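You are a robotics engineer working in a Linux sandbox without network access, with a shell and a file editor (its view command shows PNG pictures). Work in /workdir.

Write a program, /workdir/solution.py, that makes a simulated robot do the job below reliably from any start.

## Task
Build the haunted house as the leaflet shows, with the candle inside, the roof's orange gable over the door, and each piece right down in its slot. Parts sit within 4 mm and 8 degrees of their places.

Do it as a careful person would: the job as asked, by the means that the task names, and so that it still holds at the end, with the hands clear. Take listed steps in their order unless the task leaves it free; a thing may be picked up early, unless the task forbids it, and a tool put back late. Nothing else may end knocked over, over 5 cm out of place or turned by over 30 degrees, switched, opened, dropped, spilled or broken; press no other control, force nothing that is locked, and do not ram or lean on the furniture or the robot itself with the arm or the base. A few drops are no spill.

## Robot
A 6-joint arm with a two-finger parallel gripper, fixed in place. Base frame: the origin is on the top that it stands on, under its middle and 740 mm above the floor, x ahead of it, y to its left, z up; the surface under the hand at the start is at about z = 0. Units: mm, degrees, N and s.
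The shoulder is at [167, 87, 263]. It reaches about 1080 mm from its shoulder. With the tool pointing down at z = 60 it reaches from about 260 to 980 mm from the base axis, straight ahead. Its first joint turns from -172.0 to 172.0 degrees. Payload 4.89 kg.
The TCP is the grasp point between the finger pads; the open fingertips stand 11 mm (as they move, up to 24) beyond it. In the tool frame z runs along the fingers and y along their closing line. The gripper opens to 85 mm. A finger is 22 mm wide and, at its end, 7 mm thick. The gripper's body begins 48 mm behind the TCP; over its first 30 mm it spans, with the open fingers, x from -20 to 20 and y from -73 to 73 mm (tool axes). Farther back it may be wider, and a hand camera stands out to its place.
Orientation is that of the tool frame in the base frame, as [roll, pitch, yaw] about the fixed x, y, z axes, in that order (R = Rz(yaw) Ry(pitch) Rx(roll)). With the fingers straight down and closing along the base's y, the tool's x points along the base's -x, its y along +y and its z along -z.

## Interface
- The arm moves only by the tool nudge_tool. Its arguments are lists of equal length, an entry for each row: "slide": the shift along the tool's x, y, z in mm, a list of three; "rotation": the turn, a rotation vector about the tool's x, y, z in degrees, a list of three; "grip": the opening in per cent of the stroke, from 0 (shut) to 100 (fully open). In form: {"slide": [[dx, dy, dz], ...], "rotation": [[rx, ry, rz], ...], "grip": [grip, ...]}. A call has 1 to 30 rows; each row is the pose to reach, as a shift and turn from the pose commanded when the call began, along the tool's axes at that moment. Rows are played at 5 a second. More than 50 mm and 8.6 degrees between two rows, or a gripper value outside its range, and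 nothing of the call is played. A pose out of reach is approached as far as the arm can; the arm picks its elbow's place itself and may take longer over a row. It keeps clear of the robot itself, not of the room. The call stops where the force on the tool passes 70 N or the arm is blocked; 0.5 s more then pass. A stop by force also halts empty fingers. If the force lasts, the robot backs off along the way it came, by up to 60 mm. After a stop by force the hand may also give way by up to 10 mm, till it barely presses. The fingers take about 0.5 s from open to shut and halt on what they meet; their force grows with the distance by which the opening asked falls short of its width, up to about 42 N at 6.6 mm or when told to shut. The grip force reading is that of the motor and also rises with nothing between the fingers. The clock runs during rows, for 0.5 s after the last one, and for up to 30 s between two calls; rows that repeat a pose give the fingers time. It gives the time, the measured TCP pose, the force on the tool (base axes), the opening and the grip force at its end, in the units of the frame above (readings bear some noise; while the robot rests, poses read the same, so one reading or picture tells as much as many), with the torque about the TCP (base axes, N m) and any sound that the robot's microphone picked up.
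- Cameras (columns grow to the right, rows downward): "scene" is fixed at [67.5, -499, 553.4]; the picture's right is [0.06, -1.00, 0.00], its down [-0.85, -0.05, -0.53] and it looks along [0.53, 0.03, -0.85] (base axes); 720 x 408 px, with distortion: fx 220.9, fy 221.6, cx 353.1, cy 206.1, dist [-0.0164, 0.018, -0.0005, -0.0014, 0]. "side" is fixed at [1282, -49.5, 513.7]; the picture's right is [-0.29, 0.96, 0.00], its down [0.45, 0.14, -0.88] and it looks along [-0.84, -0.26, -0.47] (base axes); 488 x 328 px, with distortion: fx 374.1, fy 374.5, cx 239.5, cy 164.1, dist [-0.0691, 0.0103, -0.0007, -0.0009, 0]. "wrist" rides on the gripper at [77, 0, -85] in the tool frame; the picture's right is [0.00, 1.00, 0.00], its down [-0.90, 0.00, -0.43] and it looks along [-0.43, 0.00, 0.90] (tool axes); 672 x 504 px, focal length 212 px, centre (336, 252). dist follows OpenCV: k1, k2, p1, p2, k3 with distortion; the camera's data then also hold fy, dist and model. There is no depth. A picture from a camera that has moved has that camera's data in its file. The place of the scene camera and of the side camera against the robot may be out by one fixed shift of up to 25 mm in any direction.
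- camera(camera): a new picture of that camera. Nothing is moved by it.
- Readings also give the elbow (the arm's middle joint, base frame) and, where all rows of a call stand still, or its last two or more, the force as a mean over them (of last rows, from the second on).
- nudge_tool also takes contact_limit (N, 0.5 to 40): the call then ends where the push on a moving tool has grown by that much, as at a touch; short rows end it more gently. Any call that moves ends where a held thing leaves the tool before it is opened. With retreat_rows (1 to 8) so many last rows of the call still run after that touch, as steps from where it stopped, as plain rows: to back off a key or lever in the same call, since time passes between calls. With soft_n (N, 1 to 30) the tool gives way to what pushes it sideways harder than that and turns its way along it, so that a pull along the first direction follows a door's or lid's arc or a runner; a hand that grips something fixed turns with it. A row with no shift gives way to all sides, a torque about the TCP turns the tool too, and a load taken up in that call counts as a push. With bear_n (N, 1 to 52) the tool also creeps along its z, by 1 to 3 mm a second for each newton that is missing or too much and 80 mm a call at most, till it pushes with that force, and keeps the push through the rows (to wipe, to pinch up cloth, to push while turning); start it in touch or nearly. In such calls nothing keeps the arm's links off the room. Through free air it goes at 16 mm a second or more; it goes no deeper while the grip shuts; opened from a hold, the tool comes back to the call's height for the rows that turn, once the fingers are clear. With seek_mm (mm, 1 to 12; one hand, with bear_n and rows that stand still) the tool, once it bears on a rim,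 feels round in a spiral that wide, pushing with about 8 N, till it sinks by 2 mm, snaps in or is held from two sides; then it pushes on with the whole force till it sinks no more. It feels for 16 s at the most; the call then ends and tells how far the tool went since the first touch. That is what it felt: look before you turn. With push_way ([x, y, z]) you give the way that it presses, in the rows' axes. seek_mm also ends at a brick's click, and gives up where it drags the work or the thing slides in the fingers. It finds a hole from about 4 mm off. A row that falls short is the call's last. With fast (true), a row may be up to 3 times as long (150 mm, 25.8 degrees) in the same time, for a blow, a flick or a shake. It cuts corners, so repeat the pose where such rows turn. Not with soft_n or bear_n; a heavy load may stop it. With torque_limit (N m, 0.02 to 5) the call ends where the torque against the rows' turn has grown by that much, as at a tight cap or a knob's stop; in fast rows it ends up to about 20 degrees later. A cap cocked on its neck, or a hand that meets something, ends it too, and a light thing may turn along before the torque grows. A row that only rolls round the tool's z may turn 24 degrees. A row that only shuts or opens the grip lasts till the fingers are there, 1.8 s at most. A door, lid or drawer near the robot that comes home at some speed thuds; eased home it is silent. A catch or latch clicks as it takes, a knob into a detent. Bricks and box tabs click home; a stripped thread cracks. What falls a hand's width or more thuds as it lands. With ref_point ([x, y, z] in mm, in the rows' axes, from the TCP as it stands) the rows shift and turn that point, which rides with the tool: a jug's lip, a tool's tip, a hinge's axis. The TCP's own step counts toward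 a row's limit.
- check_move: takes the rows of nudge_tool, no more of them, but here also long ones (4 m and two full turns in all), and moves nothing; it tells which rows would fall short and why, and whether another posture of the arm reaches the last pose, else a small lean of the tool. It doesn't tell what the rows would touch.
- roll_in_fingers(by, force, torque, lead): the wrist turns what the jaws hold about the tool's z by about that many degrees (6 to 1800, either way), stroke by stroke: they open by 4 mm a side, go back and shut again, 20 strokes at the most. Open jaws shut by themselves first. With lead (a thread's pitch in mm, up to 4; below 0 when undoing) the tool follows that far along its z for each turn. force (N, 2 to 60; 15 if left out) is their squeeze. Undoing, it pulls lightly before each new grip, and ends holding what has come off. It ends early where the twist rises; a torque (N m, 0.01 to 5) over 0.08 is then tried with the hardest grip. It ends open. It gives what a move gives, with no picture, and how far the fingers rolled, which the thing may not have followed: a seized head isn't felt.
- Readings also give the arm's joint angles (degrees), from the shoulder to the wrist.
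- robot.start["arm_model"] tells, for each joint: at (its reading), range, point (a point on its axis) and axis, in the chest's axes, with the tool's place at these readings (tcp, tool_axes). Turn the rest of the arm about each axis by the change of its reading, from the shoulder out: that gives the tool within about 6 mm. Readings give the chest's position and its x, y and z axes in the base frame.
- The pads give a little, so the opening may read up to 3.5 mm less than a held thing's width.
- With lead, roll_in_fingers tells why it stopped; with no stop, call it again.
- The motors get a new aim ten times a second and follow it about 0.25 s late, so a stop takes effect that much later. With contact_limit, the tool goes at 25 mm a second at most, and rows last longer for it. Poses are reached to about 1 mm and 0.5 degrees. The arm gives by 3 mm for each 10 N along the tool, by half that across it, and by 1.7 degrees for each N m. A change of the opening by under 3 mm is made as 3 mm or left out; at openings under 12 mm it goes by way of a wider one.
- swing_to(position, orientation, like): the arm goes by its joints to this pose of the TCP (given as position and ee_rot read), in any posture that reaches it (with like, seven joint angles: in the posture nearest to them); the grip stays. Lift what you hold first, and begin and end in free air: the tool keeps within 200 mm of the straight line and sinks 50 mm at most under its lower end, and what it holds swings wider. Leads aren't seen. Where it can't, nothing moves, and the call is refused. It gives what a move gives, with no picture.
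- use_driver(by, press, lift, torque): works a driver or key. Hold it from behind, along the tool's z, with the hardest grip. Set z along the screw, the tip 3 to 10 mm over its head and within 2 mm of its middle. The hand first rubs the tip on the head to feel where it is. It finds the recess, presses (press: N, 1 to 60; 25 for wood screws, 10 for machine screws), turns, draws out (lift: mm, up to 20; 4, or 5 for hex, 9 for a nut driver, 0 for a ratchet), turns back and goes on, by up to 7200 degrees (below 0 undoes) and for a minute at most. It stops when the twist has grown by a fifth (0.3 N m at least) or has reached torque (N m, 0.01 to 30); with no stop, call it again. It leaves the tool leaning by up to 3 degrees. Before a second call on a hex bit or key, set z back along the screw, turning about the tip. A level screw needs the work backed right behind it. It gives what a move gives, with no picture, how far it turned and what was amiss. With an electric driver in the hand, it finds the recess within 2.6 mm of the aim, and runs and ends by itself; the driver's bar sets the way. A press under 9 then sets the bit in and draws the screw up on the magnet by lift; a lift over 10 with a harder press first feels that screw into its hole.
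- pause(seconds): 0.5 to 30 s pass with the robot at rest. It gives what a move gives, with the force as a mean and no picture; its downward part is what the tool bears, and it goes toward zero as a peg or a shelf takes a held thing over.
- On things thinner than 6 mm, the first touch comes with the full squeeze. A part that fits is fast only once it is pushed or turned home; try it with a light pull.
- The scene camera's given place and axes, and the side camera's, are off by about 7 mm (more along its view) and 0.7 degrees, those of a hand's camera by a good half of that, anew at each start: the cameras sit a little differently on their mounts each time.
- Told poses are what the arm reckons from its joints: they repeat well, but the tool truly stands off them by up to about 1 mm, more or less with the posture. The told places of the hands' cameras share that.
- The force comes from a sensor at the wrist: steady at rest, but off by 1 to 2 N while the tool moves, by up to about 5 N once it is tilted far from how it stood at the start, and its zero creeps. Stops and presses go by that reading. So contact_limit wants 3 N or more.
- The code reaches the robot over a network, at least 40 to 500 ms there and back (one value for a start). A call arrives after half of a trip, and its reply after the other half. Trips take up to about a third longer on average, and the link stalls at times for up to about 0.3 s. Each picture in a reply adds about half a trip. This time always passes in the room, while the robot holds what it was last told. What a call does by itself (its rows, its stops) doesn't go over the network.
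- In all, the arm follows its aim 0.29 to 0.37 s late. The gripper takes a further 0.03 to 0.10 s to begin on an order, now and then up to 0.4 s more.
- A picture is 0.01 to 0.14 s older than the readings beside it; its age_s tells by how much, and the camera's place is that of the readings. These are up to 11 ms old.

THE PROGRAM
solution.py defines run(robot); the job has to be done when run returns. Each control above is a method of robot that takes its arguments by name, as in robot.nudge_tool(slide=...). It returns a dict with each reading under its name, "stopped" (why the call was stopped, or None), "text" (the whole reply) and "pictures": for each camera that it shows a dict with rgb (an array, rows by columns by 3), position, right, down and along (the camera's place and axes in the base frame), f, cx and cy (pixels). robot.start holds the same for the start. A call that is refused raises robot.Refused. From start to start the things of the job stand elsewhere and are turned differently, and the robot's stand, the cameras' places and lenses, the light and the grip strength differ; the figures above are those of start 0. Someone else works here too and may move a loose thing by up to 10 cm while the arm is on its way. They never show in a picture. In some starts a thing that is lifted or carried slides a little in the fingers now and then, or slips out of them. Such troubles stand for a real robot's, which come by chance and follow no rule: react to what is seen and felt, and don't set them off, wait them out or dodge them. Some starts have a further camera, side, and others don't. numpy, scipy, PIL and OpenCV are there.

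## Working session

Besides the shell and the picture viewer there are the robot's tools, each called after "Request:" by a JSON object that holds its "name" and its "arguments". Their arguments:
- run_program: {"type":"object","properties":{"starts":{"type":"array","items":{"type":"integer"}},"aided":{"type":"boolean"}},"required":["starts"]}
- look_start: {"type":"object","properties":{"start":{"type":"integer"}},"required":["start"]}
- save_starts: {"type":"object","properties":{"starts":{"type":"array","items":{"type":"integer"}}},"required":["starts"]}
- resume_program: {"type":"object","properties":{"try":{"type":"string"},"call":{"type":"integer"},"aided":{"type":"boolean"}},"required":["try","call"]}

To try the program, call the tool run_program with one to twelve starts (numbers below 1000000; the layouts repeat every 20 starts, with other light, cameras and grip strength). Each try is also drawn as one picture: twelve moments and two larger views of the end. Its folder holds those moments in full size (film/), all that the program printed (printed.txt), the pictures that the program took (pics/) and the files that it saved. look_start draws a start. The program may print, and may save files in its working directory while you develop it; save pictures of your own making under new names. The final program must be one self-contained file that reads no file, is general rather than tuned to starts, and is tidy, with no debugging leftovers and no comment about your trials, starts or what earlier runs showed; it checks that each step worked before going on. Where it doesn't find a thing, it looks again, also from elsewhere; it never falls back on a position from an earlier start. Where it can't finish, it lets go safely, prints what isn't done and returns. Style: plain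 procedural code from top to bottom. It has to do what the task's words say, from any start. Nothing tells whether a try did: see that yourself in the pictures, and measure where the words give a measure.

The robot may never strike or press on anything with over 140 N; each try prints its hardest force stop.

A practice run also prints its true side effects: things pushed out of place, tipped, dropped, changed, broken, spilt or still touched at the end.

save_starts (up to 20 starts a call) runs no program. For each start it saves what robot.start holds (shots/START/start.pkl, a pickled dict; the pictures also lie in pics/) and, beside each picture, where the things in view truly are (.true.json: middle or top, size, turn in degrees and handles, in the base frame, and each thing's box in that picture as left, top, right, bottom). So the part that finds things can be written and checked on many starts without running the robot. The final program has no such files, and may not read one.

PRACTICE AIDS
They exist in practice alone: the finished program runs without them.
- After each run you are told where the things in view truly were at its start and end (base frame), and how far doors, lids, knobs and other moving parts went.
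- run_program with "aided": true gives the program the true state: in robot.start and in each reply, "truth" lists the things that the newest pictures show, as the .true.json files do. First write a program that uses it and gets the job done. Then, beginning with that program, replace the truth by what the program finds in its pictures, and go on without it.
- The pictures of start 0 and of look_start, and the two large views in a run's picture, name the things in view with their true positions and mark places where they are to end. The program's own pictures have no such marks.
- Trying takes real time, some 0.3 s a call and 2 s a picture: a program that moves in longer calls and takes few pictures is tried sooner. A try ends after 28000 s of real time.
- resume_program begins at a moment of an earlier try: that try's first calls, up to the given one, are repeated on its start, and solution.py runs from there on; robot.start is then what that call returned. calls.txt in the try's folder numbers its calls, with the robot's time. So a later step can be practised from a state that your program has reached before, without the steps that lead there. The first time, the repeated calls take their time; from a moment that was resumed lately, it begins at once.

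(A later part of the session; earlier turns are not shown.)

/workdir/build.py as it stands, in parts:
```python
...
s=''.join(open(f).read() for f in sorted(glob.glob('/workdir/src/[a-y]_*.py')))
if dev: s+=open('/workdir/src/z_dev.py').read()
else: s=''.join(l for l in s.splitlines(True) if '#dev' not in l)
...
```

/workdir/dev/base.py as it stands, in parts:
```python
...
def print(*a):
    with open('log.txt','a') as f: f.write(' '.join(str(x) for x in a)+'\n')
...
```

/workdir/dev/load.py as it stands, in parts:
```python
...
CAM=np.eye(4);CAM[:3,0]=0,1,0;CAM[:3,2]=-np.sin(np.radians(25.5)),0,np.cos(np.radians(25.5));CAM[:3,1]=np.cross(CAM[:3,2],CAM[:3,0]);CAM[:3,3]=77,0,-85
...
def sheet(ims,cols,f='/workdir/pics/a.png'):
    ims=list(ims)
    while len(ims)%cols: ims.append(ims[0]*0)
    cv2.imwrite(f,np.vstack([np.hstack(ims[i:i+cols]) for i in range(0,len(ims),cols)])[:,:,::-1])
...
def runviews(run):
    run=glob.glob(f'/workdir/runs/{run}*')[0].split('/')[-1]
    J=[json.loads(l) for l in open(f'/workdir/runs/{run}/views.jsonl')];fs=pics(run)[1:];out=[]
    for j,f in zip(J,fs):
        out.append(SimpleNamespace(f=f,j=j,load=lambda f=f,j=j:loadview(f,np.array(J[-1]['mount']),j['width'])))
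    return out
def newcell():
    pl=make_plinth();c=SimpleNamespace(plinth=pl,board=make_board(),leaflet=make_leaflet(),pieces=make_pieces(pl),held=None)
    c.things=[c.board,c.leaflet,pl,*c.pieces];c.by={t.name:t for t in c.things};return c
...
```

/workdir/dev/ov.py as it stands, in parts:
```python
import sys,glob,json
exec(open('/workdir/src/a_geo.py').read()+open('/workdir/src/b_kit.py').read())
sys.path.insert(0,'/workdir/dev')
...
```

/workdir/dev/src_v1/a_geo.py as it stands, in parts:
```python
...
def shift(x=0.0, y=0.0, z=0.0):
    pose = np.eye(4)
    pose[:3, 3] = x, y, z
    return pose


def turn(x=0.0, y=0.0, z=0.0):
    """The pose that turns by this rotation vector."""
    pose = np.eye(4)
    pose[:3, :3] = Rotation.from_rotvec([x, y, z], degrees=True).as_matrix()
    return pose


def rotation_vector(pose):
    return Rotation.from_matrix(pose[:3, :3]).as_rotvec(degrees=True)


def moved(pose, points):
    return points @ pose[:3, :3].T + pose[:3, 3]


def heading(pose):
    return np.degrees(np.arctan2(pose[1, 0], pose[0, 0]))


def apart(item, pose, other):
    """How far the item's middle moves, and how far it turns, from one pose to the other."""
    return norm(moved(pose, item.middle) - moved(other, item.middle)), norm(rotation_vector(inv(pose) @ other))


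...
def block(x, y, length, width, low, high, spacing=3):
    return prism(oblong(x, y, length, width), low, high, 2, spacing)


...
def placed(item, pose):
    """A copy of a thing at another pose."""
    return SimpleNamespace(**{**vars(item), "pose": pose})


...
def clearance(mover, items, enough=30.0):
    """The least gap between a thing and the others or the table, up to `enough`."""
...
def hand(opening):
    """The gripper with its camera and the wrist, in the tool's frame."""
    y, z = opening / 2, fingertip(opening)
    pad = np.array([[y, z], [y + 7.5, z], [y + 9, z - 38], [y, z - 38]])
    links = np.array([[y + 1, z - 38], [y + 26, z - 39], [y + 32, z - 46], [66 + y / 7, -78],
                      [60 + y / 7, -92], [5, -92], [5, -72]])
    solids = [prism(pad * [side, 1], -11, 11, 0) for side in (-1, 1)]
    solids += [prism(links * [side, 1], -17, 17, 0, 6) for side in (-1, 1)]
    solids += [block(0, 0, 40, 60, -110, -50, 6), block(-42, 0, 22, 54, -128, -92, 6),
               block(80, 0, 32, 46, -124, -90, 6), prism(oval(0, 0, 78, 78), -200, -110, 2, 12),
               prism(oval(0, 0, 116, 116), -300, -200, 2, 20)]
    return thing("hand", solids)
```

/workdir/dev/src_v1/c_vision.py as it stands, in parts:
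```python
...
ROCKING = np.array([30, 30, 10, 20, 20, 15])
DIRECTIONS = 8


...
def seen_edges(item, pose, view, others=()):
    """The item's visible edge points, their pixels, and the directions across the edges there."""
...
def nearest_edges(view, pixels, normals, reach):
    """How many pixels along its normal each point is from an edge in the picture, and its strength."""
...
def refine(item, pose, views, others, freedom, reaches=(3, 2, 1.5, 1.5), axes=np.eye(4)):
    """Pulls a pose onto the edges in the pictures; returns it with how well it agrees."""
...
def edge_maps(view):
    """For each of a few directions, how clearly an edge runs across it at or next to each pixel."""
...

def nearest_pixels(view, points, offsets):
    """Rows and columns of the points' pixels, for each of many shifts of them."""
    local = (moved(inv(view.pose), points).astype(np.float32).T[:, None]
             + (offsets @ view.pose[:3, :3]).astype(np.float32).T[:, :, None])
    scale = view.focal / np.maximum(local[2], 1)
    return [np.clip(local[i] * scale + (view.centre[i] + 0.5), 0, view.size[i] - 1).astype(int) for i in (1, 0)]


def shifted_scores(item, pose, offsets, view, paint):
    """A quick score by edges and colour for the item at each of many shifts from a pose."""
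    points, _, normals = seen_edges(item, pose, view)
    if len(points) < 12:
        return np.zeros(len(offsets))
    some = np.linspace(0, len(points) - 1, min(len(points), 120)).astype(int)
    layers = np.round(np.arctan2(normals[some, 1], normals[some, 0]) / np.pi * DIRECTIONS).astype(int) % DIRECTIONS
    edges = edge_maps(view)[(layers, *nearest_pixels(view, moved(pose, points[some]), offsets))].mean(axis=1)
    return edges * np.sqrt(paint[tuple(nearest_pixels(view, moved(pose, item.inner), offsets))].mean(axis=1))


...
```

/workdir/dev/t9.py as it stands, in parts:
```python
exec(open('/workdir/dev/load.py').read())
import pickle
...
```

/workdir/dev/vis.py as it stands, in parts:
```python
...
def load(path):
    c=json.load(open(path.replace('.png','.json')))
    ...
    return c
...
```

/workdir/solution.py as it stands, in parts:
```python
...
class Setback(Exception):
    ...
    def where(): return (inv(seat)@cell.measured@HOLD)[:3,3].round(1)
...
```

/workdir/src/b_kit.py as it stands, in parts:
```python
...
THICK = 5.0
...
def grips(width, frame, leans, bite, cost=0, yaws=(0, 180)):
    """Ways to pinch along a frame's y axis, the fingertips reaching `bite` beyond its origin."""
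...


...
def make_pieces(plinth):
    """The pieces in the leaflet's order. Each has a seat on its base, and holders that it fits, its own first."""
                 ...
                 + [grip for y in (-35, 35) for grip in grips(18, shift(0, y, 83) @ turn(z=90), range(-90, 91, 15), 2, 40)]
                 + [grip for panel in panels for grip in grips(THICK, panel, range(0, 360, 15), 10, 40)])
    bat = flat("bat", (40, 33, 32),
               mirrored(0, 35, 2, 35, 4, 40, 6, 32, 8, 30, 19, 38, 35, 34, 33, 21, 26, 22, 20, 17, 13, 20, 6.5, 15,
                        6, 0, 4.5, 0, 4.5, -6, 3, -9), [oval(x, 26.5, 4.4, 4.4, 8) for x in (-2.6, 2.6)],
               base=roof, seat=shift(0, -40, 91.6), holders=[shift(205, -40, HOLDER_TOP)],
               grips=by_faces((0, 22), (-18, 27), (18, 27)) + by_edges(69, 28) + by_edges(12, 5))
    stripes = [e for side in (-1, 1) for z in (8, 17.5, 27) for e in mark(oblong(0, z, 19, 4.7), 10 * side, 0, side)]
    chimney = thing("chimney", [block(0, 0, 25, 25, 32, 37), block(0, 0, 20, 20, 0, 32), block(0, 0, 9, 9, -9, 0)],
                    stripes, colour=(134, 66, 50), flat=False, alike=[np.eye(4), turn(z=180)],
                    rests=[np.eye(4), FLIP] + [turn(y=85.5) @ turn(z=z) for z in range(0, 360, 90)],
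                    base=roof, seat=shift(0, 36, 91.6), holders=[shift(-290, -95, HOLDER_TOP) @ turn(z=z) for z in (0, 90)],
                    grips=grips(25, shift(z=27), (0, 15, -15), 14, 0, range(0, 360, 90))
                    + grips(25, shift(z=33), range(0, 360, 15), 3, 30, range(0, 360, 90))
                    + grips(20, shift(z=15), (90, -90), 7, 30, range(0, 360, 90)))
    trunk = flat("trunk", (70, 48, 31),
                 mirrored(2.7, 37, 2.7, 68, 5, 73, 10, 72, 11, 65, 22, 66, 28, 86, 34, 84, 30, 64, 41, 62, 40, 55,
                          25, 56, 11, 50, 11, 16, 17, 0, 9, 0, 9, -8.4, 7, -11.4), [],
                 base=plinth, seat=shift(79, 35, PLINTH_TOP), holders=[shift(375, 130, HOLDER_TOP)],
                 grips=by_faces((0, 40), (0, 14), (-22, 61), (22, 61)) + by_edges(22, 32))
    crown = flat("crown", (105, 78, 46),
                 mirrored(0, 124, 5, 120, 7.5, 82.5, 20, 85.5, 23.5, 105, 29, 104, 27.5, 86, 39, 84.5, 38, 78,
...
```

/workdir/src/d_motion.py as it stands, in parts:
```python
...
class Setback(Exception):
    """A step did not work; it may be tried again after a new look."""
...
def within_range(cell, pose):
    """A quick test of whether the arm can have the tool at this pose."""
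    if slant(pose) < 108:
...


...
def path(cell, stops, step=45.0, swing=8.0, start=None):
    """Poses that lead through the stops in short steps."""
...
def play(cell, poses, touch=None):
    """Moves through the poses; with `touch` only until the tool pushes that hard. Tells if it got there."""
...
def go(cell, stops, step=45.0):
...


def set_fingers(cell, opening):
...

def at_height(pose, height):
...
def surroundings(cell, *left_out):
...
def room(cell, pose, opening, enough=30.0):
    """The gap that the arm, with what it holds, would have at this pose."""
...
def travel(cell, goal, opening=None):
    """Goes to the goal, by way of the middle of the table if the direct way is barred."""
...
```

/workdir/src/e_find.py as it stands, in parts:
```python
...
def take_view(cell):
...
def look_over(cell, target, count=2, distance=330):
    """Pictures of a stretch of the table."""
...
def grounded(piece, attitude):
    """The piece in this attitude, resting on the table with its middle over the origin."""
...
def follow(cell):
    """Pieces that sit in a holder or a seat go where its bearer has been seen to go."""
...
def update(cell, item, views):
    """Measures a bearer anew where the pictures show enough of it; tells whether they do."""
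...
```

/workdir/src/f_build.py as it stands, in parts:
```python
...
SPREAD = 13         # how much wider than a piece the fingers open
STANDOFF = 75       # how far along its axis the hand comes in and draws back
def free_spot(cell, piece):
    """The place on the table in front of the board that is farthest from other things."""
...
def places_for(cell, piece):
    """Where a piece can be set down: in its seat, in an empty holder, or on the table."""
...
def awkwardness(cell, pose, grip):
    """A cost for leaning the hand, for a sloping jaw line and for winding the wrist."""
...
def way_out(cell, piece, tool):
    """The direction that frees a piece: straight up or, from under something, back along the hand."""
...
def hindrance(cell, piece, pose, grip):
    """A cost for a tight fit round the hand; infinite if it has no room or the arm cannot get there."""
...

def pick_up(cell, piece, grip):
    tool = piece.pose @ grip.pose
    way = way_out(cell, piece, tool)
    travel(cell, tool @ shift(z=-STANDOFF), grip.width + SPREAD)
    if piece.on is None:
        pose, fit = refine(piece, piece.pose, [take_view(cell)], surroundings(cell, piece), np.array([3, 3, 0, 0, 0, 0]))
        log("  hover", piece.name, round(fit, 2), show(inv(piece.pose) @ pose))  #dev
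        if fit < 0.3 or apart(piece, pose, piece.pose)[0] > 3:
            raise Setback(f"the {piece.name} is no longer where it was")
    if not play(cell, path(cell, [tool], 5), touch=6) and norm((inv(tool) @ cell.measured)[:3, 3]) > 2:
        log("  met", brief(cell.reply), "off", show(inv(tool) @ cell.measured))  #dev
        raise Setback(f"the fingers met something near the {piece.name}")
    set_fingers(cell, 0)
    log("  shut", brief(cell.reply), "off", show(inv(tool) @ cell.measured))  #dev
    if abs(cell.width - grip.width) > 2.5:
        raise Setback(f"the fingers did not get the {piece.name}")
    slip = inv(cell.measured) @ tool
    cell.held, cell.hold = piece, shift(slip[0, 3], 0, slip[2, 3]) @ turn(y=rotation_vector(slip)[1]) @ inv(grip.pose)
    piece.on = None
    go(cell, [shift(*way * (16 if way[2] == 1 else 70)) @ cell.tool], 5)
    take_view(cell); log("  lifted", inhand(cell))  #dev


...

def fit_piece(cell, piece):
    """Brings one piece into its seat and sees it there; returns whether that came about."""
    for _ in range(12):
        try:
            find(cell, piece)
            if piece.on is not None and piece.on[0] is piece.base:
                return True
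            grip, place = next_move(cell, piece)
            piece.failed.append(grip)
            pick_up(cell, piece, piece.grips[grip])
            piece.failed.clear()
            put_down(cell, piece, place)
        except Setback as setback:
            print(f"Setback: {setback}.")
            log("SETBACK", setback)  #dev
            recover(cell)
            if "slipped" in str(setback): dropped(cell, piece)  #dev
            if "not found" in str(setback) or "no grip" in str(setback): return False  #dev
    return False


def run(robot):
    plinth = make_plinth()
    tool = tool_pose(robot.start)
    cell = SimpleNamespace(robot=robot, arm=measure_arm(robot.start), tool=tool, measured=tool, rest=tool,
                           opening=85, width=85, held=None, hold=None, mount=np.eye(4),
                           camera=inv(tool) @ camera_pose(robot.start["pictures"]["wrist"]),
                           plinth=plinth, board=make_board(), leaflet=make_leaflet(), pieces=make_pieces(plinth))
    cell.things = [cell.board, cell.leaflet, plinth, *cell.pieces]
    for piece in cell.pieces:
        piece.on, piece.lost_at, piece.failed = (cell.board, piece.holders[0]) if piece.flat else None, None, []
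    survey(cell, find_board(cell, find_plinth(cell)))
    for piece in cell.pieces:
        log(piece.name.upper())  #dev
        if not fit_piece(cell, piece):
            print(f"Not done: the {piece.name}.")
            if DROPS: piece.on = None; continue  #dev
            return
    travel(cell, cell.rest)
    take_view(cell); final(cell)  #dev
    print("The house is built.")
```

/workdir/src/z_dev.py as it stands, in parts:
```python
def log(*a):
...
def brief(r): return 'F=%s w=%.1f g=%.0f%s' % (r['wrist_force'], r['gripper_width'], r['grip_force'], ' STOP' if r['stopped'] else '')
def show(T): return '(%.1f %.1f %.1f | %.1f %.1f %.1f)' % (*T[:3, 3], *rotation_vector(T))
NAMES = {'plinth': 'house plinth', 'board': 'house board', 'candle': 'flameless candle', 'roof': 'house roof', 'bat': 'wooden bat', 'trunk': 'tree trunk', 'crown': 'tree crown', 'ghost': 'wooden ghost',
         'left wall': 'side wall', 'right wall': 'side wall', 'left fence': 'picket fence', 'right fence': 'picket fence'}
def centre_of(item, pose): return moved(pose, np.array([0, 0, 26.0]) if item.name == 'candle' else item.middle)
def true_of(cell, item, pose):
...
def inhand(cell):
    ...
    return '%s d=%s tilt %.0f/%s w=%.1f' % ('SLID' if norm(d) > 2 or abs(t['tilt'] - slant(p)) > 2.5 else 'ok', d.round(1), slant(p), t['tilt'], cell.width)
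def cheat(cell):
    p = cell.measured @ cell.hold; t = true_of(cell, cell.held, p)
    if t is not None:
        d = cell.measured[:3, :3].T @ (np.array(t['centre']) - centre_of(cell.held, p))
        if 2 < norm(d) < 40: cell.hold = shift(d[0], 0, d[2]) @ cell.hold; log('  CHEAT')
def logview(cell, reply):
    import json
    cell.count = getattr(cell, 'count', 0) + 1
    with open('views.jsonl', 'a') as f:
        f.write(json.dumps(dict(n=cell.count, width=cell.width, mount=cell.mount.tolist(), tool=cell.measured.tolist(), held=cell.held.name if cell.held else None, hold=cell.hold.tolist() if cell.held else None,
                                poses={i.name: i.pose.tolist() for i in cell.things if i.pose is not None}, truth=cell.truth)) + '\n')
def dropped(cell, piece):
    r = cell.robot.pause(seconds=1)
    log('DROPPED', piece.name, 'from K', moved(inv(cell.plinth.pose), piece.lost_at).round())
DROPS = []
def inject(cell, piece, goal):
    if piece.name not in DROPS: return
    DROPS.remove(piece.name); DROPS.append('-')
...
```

View /workdir/pics/a.png

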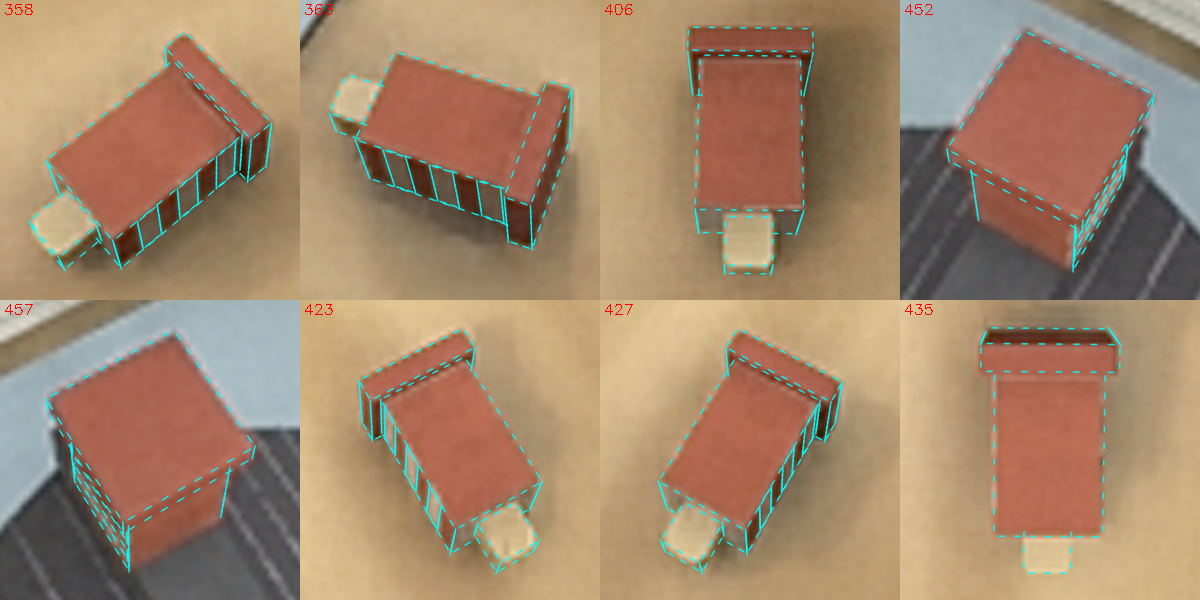

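```bash
cd /workdir && python - <<'E'
s=open('src/b_kit.py').read()
s=s.replace("[block(0, 0, 25, 25, 32, 37), block(0, 0, 20, 20, 0, 32), block(0, 0, 9, 9, -9, 0)]","[block(0, 0, 24.6, 24.6, 30.6, 35.5), block(0, 0, 20, 20, 0, 30.6),\n                                block(0, 0, 9, 9, -10, 0)]")
s=s.replace("grips(25, shift(z=27), (0, 15, -15), 14,","grips(24.6, shift(z=26), (0, 15, -15), 14,").replace("+ grips(25, shift(z=33), range","+ grips(24.6, shift(z=32), range")
open('src/b_kit.py','w').write(s)
s=open('src/a_geo.py').read()
s=s.replace("block(80, 0, 32, 46, -124, -90, 6), prism","block(80, 0, 32, 46, -124, -88, 6), block(50, 0, 30, 14, -140, -106, 6),\n               prism")
open('src/a_geo.py','w').write(s)
E
cat > dev/t8.py <<'E'
exec(open('/workdir/dev/load.py').read())
c=newcell();ims=[]
for run in ('018_start22','018_start23'):
    R=runviews(run)
    for k,r in enumerate(R):
        if r.j['held'] and c.by[r.j['held']].flat and not (k+1<len(R) and R[k+1].j['held']) and r.j['held']!='left wall':
            v=r.load();it=c.by[r.j['held']];p=np.array(r.j['tool'])@np.array(r.j['hold'])
            P,uv,n=seen_edges(it,p,v,[v.gripper])
            s=3;x0=int(uv[:,0].mean())-22;y0=170
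            im=cv2.resize(v.raw[y0:y0+300,x0:x0+44],None,fx=s,fy=s,interpolation=cv2.INTER_CUBIC);im=np.clip(255*(im/230.)**0.6,0,255).astype('uint8')
            for a,m in zip(uv,n):
                if abs(m[1])>.7: cv2.line(im,(0,int((a[1]-y0+.5)*s)),(25,int((a[1]-y0+.5)*s)),(0,255,255),1)
            cv2.putText(im,it.name,(2,12),0,.45,(255,0,0));ims.append(im)
sheet(ims,len(ims))
E
python dev/t8.py
```

```text
(no output)
```

View /workdir/pics/a.png

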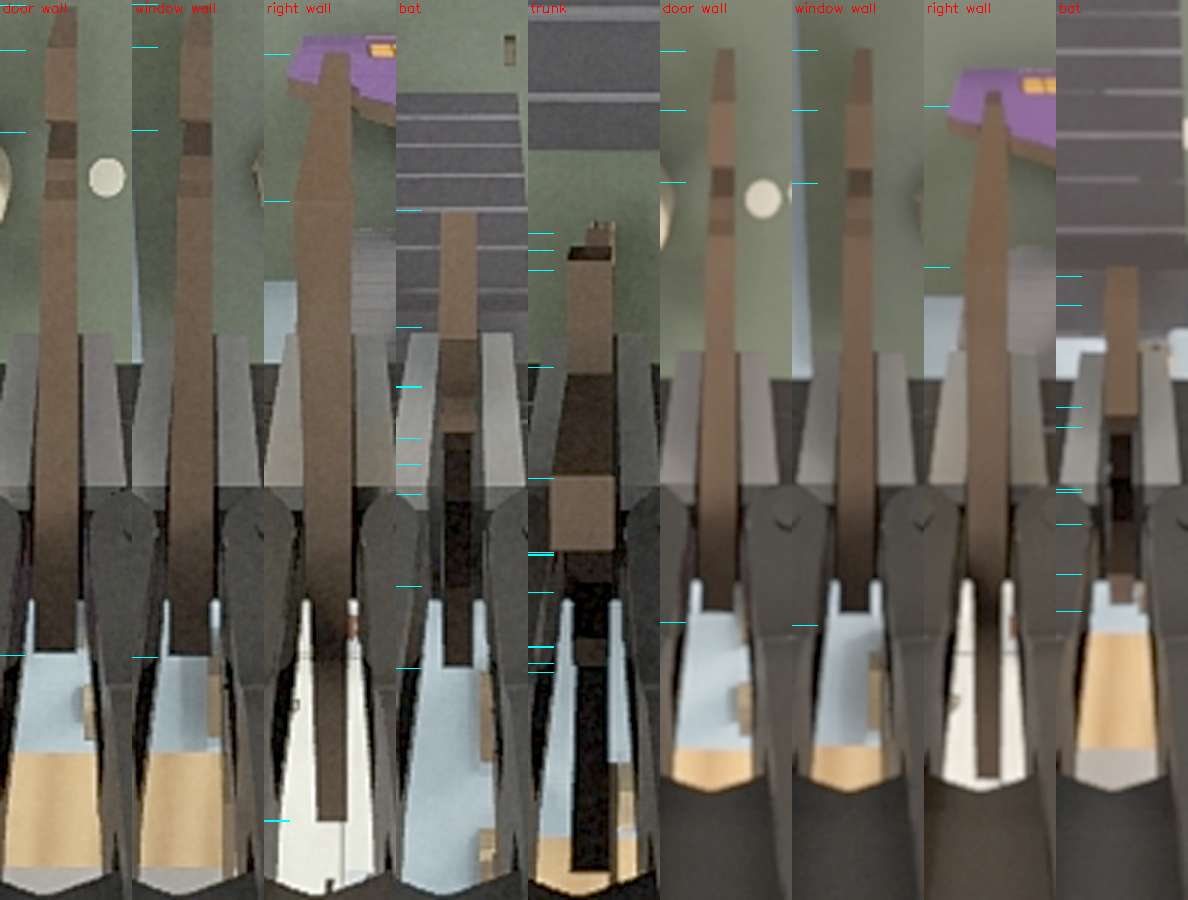

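```bash
cd /workdir && ls runs/009_start1; grep -i -B1 -A5 "window" runs/009_start1/printed.txt runs/009_start1/log.txt 2>/dev/null | cut -d: -f2- | cut -c1-220 | head -30; grep -h SLID runs/01[01]*/printed.txt runs/01[01]*/log.txt 2>/dev/null | cut -c1-150| head
```

```text
calls.txt
film
film.png
pics
printed.txt
solution.py
 the force on the tool changed by as much as was asked; the commanded pose now lies on the row's line, as far along as the tool got
window wall grip p=[850.1, -388.8, 135.0] F=[-0.3, -0.2, 0.0] T=[-0.03, -0.07, 0.03] w=4.9 g=24.8 stop=None
runs/009_start1/printed.txt-  in hand [ -0.6  -1.  -16.3] 0 SLID
 the force on the tool changed by as much as was asked; the commanded pose now lies on the row's line, as far along as the tool got
runs/009_start1/printed.txt-  SEEK [-0.8 -1.3 15.7] p=[529.2, -318.3, 156.7] F=[3.3, -0.8, 6.1] T=[-0.07, -0.1, 0.38] w=5.1 g=26.0 stop=None
runs/009_start1/printed.txt-   !! short [ 529.2 -318.3  196.7] p=[527.5, -317.2, 193.2] F=[-0.3, 0.1, -1.0] T=[-0.02, -0.07, -0.01] w=18.9 g=0.0 stop=None [-47.9, 18.3, 0.0, 107.7, 125.7, 89.9, -47.9]
runs/009_start1/printed.txt-side wall grip p=[705.1, -304.0, 72.6] F=[-0.4, -0.2, 0.6] T=[0.05, -0.06, 0.01] w=4.9 g=25.6 stop=None
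  SLID flameless candle [-0.2 -0.9  0.8] 11
  SLID side wall [   0.2  -85.8 -120.3] 0
  SLID picket fence [-1.2 -0.9  0. ] 5
  SLID flameless candle [-1.  -0.6  1.4] 8
  SLID side wall [  -2.1  -88.5 -118.2] 0
  SLID picket fence [-1.  -0.4  0.2] 5
  SLID side wall [  -0.3  -87.  -120.4] 0
  SLID picket fence [-1.  -1.4 -0.6] 6
  SLID side wall [   2.3  -86.4 -119.8] 0
  SLID chimney [-0.4  0.8  0.2] 2
```

```bash
cd /workdir && cat > dev/t8.py <<'E'
exec(open('/workdir/dev/load.py').read())
c=newcell();ims=[]
for run in ('018_start22','018_start23','017_start25','016_start20'):
    R=runviews(run);print(run,show(np.array(R[-1].j['mount'])))
    for k,r in enumerate(R):
        if r.j['held'] and r.j['held'] in('candle','roof','chimney','door wall'):
            v=r.load();it=c.by[r.j['held']];T=np.array(r.j['tool']);T2=v.told@inv(CAM);p=T@np.array(r.j['hold'])
            q,f=refine(it,p,[v],[],np.array([10,2,10,1,10,1]),(6,4,2,1.5),T);c.truth=r.j['truth']
            t=true_of(c,it,q)
            print('  ',it.name,'%.2f'%f,'moved',(T[:3,:3].T@(moved(q,it.middle)-moved(p,it.middle))).round(1),rotation_vector(inv(T)@q@inv(p)@T).round(1),'err',(T[:3,:3].T@(centre_of(it,q)-t['centre'])).round(1), 'T',show(inv(T)@T2) if k<14 else '',round(v.focal))
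E
python dev/t8.py
```

```text
018_start22 (2.7 -1.8 14.3 | -0.3 -0.2 -0.2)
   candle 0.64 moved [-0.8  0.5  0.4] [-0.2 -1.2  0. ] err [-1.3  0.8  1.5] T  212
   candle 0.66 moved [-0.5  0.8 -0.1] [-0.3 -0.8  0. ] err [-1.3  0.5  1.2] T  212
   door wall 0.93 moved [-0.1  0.6  0.2] [-0.1 -0.2 -0.2] err [-1.   0.5 -0.1] T  212
   door wall 0.95 moved [ 0.2  0.7 -0.2] [-0.1 -0.4 -0.2] err [-0.1  0.8  0. ] T  212
   roof 0.75 moved [-0.   1.2  0.6] [-0.3  0.1 -0. ] err [-0.3  0.6  0.3] T  212
   roof 0.74 moved [0.3 1.  0.4] [-0.3  0.1 -0.1] err [-0.1  0.3  0. ] T  212
   chimney 0.68 moved [-1.2  0.1 -1.2] [ 0.1 -0.6 -0.6] err [-1.   0.6  0.9] T  212
   chimney 0.67 moved [-1.2 -0.1 -1.2] [ 0.4 -0.6 -0.5] err [-0.5  0.   0.9] T  212
   chimney 0.77 moved [-0.2  0.1 -0.8] [-0.  -5.7  0.1] err [-1.1  0.3 -0.2] T  212
   chimney 0.55 moved [-0.3  0.6 -0.4] [ 0.3 -2.5  2.6] err [-1.   0.4  0.4] T  212
018_start23 (2.8 -7.0 -1.6 | -0.0 -0.2 -0.3)
   candle 0.61 moved [-1.5  0.7  0.4] [0.4 1.2 0. ] err [-1.6  0.5  1.6] T (-0.4 0.0 -0.2 | -0.0 0.0 -0.0) 212
   candle 0.62 moved [-0.8  0.6  0.8] [ 0.1 -1.4  0. ] err [-0.8  0.7  2.1] T  212
   door wall 0.94 moved [-2.3  0.4  5.5] [-0.1  2.6 -0.3] err [-2.6  0.6  4.9] T  212
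   door wall 0.90 moved [0.6 0.8 1.2] [-0.   0.2 -0.4] err [0.6 0.8 1.1] T  212
   roof 0.73 moved [-0.1  0.2 -0.1] [ 0.2 -0.2  0.1] err [ 0.4 -0.1  0.1] T  212
   roof 0.70 moved [0.  0.4 0.1] [ 0.2 -0.2  0.1] err [-0.6  0.7  0.5] T  212
   chimney 0.66 moved [-0.5 -0.1 -1.3] [ 0.8 -0.1  0.1] err [-0.9 -0.1  1.5] T  212
   chimney 0.59 moved [ 0.3  0.1 -3.3] [ 0.4 -1.8 -0.3] err [ 0.6  0.8 -0.1] T  212
017_start25 (-1.3 -0.3 2.9 | -0.9 0.2 0.6)
   candle 0.65 moved [-0.6 -0.1  0.7] [ 0.3 -1.4  0.1] err [-0.   0.1  1.2] T (-0.8 -0.1 0.3 | 0.0 0.1 -0.0) 212
   candle 0.68 moved [ 0.1 -0.4  0.2] [ 0.6 -1.3 -0.1] err [0.2 0.5 0.8] T  212
   door wall 0.89 moved [ 0.1 -0.3  0.8] [ 0.  -0.1  0.4] err [0.3 0.8 0.3] T  212
   door wall 0.89 moved [ 0.7 -0.2 -0. ] [-0.  -0.3  0.2] err [ 0.9 -0.1 -0.6] T  212
   roof 0.78 moved [ 0.3 -0.1  0.4] [ 0.3 -0.1 -0. ] err [0.3 0.6 0.1] T  212
016_start20 (-4.3 -2.8 -3.1 | -0.1 -0.2 -0.0)
   candle 0.56 moved [ 0.2 -0.1  0.3] [ 0.1 -0.6  0. ] err [-1.2  0.   0.4] T (-0.7 -0.2 -0.6 | -0.0 0.0 -0.1) 212
   candle 0.60 moved [-0.4  0.2  6. ] [ 0.6  5.1 -0.1] err [-1.5 -0.1  1.2] T  212
   door wall 0.74 moved [ 1.1  0.3 -0.9] [-0.4 -0.9 -1. ] err [ 1.2 -0.  -0.9] T  212
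   door wall 0.78 moved [-0.9  0.7 -0.6] [-0.9 -1.8 -0.9] err [-0.5  0.7 -0.8] T  212
```

```bash
cd /workdir && python - <<'E'
s=open('src/f_build.py').read()
a=s.index('def pick_up');b=s.index('def fit_piece')
s=s[:a]+'''def held_edges(cell, view):
    """Points on the held piece's edges just where this picture shows them, in the tool's frame."""
    pose = view.gripper.pose @ cell.hold
    points, pixels, normals = seen_edges(cell.held, pose, view, [view.gripper])
    offsets, strength = nearest_edges(view, pixels, normals, 5)
    local = moved(inv(view.pose) @ pose, points)
    local[:, :2] += normals * offsets[:, None] * local[:, 2:] / view.focal
    return moved(inv(view.gripper.pose) @ view.pose, local)[strength > 0], normals[strength > 0]


def slide_in_fingers(view, points, normals):
    """The shift and turn between the pads that bring these edges onto the picture; downward is likeliest."""
    tool = view.gripper.pose
    shifts = np.array([[x, 0.0, z] for x in range(-30, 31) for z in range(-10, 41)])
    fall = np.maximum(-shifts @ tool[2, :3], 0)
    doubt = 0.003 * fall + 0.015 * norm(shifts + np.outer(fall, tool[2, :3]), axis=1)
    # A flat piece held by its faces shows few edges across its rim, so these count as much as all others.
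    crosswise = abs(normals[:, 1]) > 0.7
    weights = 0.5 / np.where(crosswise, crosswise.sum(), (~crosswise).sum())
    layers = direction_layers(*normals.T)
    results = []
    for angle in range(-30, 31, 2):
        local = moved(inv(view.pose) @ tool, moved(turn(y=angle), points) + shifts[:, None])
        scores = edge_maps(view)[(layers, *nearest_pixels(view, *local.transpose(2, 0, 1)))] @ weights
        scores = scores - doubt - 0.008 * abs(angle)
        results.append((scores.max(), shift(*shifts[scores.argmax()]) @ turn(y=angle)))
    return max(results, key=lambda result: result[0])[1]


def measure_hold(cell, view):
    """Corrects where the held piece is taken to be in the hand."""
    tool, piece = view.gripper.pose, cell.held
    if cell.landmarks is not None and len(cell.landmarks[0]) > 5:
        slide = slide_in_fingers(view, *cell.landmarks)
        log("  slide", show(slide))  #dev
        if apart(piece, cell.hold, slide @ cell.hold)[0] > 2.2:
            cell.hold = slide @ cell.hold
    if not piece.flat or cell.width > 2 * THICK:
        pose, fit = max((refine(piece, tool @ turn(y=angle) @ cell.hold, [view], [], PINCHED, (6, 4, 2, 1.5), tool)
                         for angle in (0, -6, 6)), key=lambda result: result[1])
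        log("  hold %.2f" % fit, show(inv(tool) @ pose @ inv(cell.hold)))  #dev
        if fit > 0.45:
            cell.hold = inv(tool) @ pose
    cell.landmarks = held_edges(cell, view)


def pick_up(cell, piece, grip):
    tool = piece.pose @ grip.pose
    way = way_out(cell, piece, tool)
    travel(cell, tool @ shift(z=-STANDOFF), grip.width + SPREAD)
    if piece.on is None:
        pose, fit = refine(piece, piece.pose, [take_view(cell)], surroundings(cell, piece), np.array([3, 3, 0, 0, 0, 0]))
        log("  hover", piece.name, round(fit, 2), show(inv(piece.pose) @ pose))  #dev
        if fit < 0.3 or apart(piece, pose, piece.pose)[0] > 3:
            raise Setback(f"the {piece.name} is no longer where it was")
    if not play(cell, path(cell, [tool], 5), touch=6) and norm((inv(tool) @ cell.measured)[:3, 3]) > 2:
        log("  met", brief(cell.reply), "off", show(inv(tool) @ cell.measured))  #dev
        raise Setback(f"the fingers met something near the {piece.name}")
    set_fingers(cell, 0)
    log("  shut", brief(cell.reply), "off", show(inv(tool) @ cell.measured))  #dev
    if abs(cell.width - grip.width) > 2.5:
        raise Setback(f"the fingers did not get the {piece.name}")
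    miss = inv(cell.measured) @ tool
    cell.held, cell.hold = piece, shift(miss[0, 3], 0, miss[2, 3]) @ turn(y=rotation_vector(miss)[1]) @ inv(grip.pose)
    cell.landmarks, piece.on = None, None
    measure_hold(cell, take_view(cell))
    log("  gripped", inhand(cell))  #dev
    fake_slide(cell, piece)  #dev
    go(cell, [shift(*way * (16 if way[2] == 1 else 70)) @ cell.tool], 5)


def lower(cell, tool, push):
    """Goes down by feel to a little below this pose; returns how far above it the tool has stayed."""
    play(cell, path(cell, [shift(z=-5 - push / 3) @ tool], 3), touch=push)
    log("  gap %.1f" % (cell.measured[2, 3] - tool[2, 3]), show(inv(tool) @ cell.measured), brief(cell.reply))  #dev
    return cell.measured[2, 3] - tool[2, 3]


def find_slot(cell, pose):
    """Tries the held piece at this pose and at points all round it, till it sinks home."""
    rings = [(0, 0)] + [(radius, angle + 45 * odd) for radius in (1.8, 3.4) for odd in (0, 1) for angle in range(0, 360, 90)]
    for radius, angle in rings:
        tool = shift(*moved(turn(z=heading(pose) + angle), np.array([radius, 0, 0]))) @ pose @ inv(cell.hold)
        go(cell, [at_height(tool, cell.tool[2, 3])], 10)
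        if lower(cell, tool, 5) < 1.5 or lower(cell, tool, 14) < 4:
            return True
        go(cell, [shift(z=6) @ cell.tool], 10)
    return False


def let_go(cell, piece, on):
    piece.pose, piece.on, cell.held = cell.measured @ cell.hold, on, None
    follow(cell)
    set_fingers(cell, cell.width + SPREAD)
    go(cell, [cell.tool @ shift(z=-STANDOFF)], 15)


def put_down(cell, piece, place):
    """Carries the held piece to a place, lowers it by feel, and lets go once it is right down."""
    rise = next(z for z in range(25, 400, 5)
                if clearance(placed(piece, shift(z=z) @ place.pose), surroundings(cell), 12) >= 12) + 15
    inject(cell, piece, shift(z=rise) @ place.pose @ inv(cell.hold))  #dev
    travel(cell, shift(z=rise) @ place.pose @ inv(cell.hold))
    for _ in range(2):
        view = take_view(cell)
        log("  over seat", inhand(cell))  #dev
        measure_hold(cell, view)
        log("  measured", inhand(cell))  #dev
        if place.on is not None:
            if not update(cell, place.on[0], [view]):
                log("  bearer not confirmed")  #dev
            place.pose = place.on[0].pose @ place.on[1]
        go(cell, [shift(z=rise - 20) @ place.pose @ inv(cell.hold)], 10)
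        if find_slot(cell, place.pose) if place.on else lower(cell, place.pose @ inv(cell.hold), 4) < 8:
            return let_go(cell, piece, place.on)
        go(cell, [shift(z=rise) @ place.pose @ inv(cell.hold)], 10)
    raise Setback(f"the {piece.name} would not go down into its place")


def set_aside(cell, piece):
    """Sets the held piece down on the table, in a steady stance if the grip allows one."""
    grip = SimpleNamespace(width=cell.width, pose=inv(cell.hold), cost=0, sink=4)
    places = [place for place in places_for(cell, piece) if place.on is None or place.on[0] is cell.board]
    places.sort(key=lambda place: place.cost + awkwardness(cell, place.pose, grip))
    for place in places:
        if within_range(cell, place.pose @ grip.pose) and hindrance(cell, piece, place.pose, grip) < np.inf:
            try:
                return put_down(cell, piece, place)
            except Setback:
                if cell.held is None:
                    raise
                break
    pose = free_spot(cell, piece) @ grounded(piece, turn(z=-heading(cell.board.pose)) @ cell.tool @ cell.hold)
    travel(cell, shift(z=40) @ pose @ inv(cell.hold))
    lower(cell, pose @ inv(cell.hold), 4)
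    let_go(cell, piece, None)


def recover(cell):
    """After a setback: sets down what is still held, opens the fingers and draws the hand back."""
    if cell.held is not None:
        return set_aside(cell, cell.held)
    set_fingers(cell, max(cell.width + SPREAD, cell.opening))
    if room(cell, cell.tool, cell.width) < 15:
        play(cell, path(cell, [cell.tool @ shift(z=-STANDOFF)], 15))


'''+s[b:]
s=s.replace("held=None, hold=None, mount","held=None, hold=None, landmarks=None, mount")
s=s.replace("""            if "slipped" in str(setback): dropped(cell, piece)  #dev
""","""            if "slipped" in str(setback) and dropped(cell, piece): return False  #dev
""")
open('src/f_build.py','w').write(s)

s=open('src/c_vision.py').read()
s=s.replace("DIRECTIONS = 8\n","PINCHED = np.array([10, 2, 10, 2, 15, 2])\nDIRECTIONS = 8\n")
a=s.index('def nearest_pixels');b=s.index('def shifted_scores')
s=s[:a]+'''def direction_layers(u, v):
    return np.round(np.arctan2(v, u) * (DIRECTIONS / np.pi)).astype(int) % DIRECTIONS


def nearest_pixels(view, x, y, z):
    """The rows and columns for points given in the camera's frame."""
    scale = np.float32(view.focal) / np.maximum(z, 1)
    return [np.clip(along * scale + np.float32(view.centre[i] + 0.5), 0, view.size[i] - 1).astype(int)
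            for i, along in ((1, y), (0, x))]


def old_pixels(view, points, offsets):
    local = (moved(inv(view.pose), points).astype(np.float32).T[:, None]
             + (offsets @ view.pose[:3, :3]).astype(np.float32).T[:, :, None])
    return nearest_pixels(view, *local)


'''+s[b:].replace("nearest_pixels","old_pixels")
open('src/c_vision.py','w').write(s)
s=open('src/z_dev.py').read()
a=s.index('def cheat');b=s.index('def logview')
s=s[:a]+'''SLIDES = []
def fake_slide(cell, piece):
    if piece.name not in SLIDES: return
    SLIDES.remove(piece.name); held, cell.held = cell.held, None; d = np.random.default_rng().uniform(4, 11)
    set_fingers(cell, cell.width + 13); go(cell, [shift(z=d) @ cell.tool], 5); set_fingers(cell, 0); cell.held = held; log('  FAKE slide %.1f' % d)
'''+s[b:]
s=s.replace("""moved(inv(cell.plinth.pose), piece.lost_at).round())
DROPS = []""","""moved(inv(cell.plinth.pose), piece.lost_at).round())
    if ONLYLOOK:
        log('DATA', piece.name, cell.count, *piece.lost_at.round()); look_over(cell, piece.lost_at * [1, 1, 0], 3); return True
DROPS = []; ONLYLOOK = False""")
open('src/z_dev.py','w').write(s)
s=open('build.py').read()
s=s.replace("if dev: s+=open('/workdir/src/z_dev.py').read()","if dev: s+=open('/workdir/src/z_dev.py').read()+'ALL=[p.name for p in make_pieces(None)]\\n'+''.join(a+'\\n' for a in sys.argv[2:])")
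open('build.py','w').write(s)
E
python build.py dev 'DROPS=ALL[:]' 'ONLYLOOK=True'
```

```text
1328 lines
```

Request:
{"name": "run_program", "arguments": {"starts": [27,28], "aided": true}}

```text
start 27: the program crashed; ended at 151 s after 101 calls; force stops 0; side effects: none; picture: runs/021_start27/film.png
truly, at the start (base frame, mm): house plinth middle [490.0, -254.0, 15.0], turned -180.0 degrees; door wall middle [705.0, -389.0, 80.0], turned 180.0 degrees; window wall middle [850.0, -389.0, 80.0], turned -180.0 degrees; side wall middle [705.0, -304.0, 45.0], turned 180.0 degrees; side wall middle [850.0, -304.0, 45.0], turned 180.0 degrees; flameless candle middle [595.0, -134.0, 32.0], turned -94.0 degrees; house roof middle [255.0, -359.0, 52.0], turned 180.0 degrees; chimney middle [822.0, -53.0, 23.0], turned 87.0 degrees; wooden bat middle [285.0, -214.0, 33.0], turned 180.0 degrees; tree trunk middle [115.0, -384.0, 55.0], turned 180.0 degrees; tree crown middle [115.0, -294.0, 68.0], turned -180.0 degrees; picket fence middle [680.0, -224.0, 33.0], turned 180.0 degrees; picket fence middle [775.0, -224.0, 33.0], turned 180.0 degrees; gravestone middle [865.0, -224.0, 33.0], turned 180.0 degrees; wooden ghost middle [190.0, -214.0, 40.0], turned 180.0 degrees; house board middle [490.0, -274.0, 9.0], turned 180.0 degrees
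truly, at the end (base frame, mm): house plinth middle [490.0, -254.0, 15.0], turned -180.0 degrees; door wall middle [705.0, -389.0, 80.0], turned 180.0 degrees; window wall middle [850.0, -389.0, 80.0], turned -180.0 degrees; side wall middle [705.0, -304.0, 45.0], turned 180.0 degrees; side wall middle [850.0, -304.0, 45.0], turned 180.0 degrees; flameless candle middle [595.0, -134.0, 32.0], turned -94.0 degrees; house roof middle [255.0, -359.0, 52.0], turned 180.0 degrees; chimney middle [822.0, -53.0, 23.0], turned 87.0 degrees; wooden bat middle [285.0, -214.0, 33.0], turned 180.0 degrees; tree trunk middle [115.0, -384.0, 55.0], turned 180.0 degrees; tree crown middle [115.0, -294.0, 68.0], turned -180.0 degrees; picket fence middle [680.0, -224.0, 33.0], turned 180.0 degrees; picket fence middle [775.0, -224.0, 33.0], turned 180.0 degrees; gravestone middle [865.0, -224.0, 33.0], turned 180.0 degrees; wooden ghost middle [190.0, -214.0, 40.0], turned 180.0 degrees
Traceback (most recent call last):
  File "solution.py", line 1266, in run
    survey(cell, find_board(cell, find_plinth(cell)))
                                  ~~~~~~~~~~~^^^^^^
  File "solution.py", line 869, in find_plinth
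    raise Setback("the plinth was not found")
<run_path>.Setback: the plinth was not found

start 28: the program crashed; ended at 401 s after 317 calls; force stops 0; side effects: none; picture: runs/021_start28/film.png
truly, at the start (base frame, mm): house plinth middle [490.0, -254.0, 15.0], turned -180.0 degrees; door wall middle [705.0, -389.0, 80.0], turned 180.0 degrees; window wall middle [850.0, -389.0, 80.0], turned -180.0 degrees; side wall middle [705.0, -304.0, 45.0], turned 180.0 degrees; side wall middle [850.0, -304.0, 45.0], turned 180.0 degrees; flameless candle middle [688.0, -136.0, 32.0], turned -154.0 degrees; house roof middle [255.0, -359.0, 52.0], turned 180.0 degrees; chimney middle [876.0, -137.0, 29.0], turned -174.0 degrees; wooden bat middle [285.0, -214.0, 33.0], turned 180.0 degrees; tree trunk middle [115.0, -384.0, 55.0], turned 180.0 degrees; tree crown middle [115.0, -294.0, 68.0], turned -180.0 degrees; picket fence middle [680.0, -224.0, 33.0], turned 180.0 degrees; picket fence middle [775.0, -224.0, 33.0], turned 180.0 degrees; gravestone middle [865.0, -224.0, 33.0], turned 180.0 degrees; wooden ghost middle [190.0, -214.0, 40.0], turned 180.0 degrees; haunted house leaflet middle [511.0, -546.0, 133.0], turned 180.0 degrees
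truly, at the end (base frame, mm): house plinth middle [490.0, -254.0, 15.0], turned -180.0 degrees; door wall middle [716.0, -267.0, 44.0], turned -37.0 degrees; window wall middle [850.0, -396.0, 80.0], turned 180.0 degrees; side wall middle [705.0, -306.0, 45.0], turned 180.0 degrees; side wall middle [815.0, -334.0, 16.0], turned 177.0 degrees; flameless candle middle [467.0, -227.0, 50.0], turned -169.0 degrees; house roof middle [486.0, -283.0, 70.0], turned -179.0 degrees; chimney middle [876.0, -137.0, 29.0], turned -174.0 degrees; wooden bat middle [285.0, -214.0, 33.0], turned 180.0 degrees; tree trunk middle [115.0, -384.0, 55.0], turned 180.0 degrees; tree crown middle [115.0, -294.0, 68.0], turned 180.0 degrees; picket fence middle [680.0, -224.0, 33.0], turned 180.0 degrees; picket fence middle [775.0, -224.0, 33.0], turned 180.0 degrees; gravestone middle [865.0, -224.0, 33.0], turned 180.0 degrees; wooden ghost middle [190.0, -214.0, 40.0], turned 180.0 degrees; house board middle [490.0, -274.0, 9.0], turned 180.0 degrees
Setback: the candle slipped out of the fingers (practice).
Not done: the candle.
Setback: the door wall slipped out of the fingers (practice).
Not done: the door wall.
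Setback: the window wall slipped out of the fingers.
Not done: the window wall.
Setback: the right wall was not found.
Not done: the right wall.
Setback: the left wall slipped out of the fingers (practice).
Not done: the left wall.
Setback: the fingers met something near the roof.
Setback: the roof slipped out of the fingers (practice).
Not done: the roof.
Traceback (most recent call last):
  File "solution.py", line 1269, in run
    if not fit_piece(cell, piece):
           ~~~~~~~~~^^^^^^^^^^^^^
  File "solution.py", line 1242, in fit_piece
    grip, place = next_move(cell, piece)
                  ~~~~~~~~~^^^^^^^^^^^^^
  File "solution.py", line 1071, in next_move
    places = places_for(cell, piece) + [SimpleNamespace(on=piece.on, pose=piece.pose, cost=1000)]
             ~~~~~~~~~~^^^^^^^^^^^^^
  File "solution.py", line 998, in places_for
    places = [SimpleNamespace(on=(bearer, seat), pose=bearer.pose @ seat, cost=cost) for bearer, seat, cost in slots]
                                                      ~~~~~~~~~~~~^~~~~~
ValueError: matmul: Input operand 0 does not have enough dimensions (has 0, gufunc core with signature (n?,k),(k,m?)->(n?,m?) requires 1)
```

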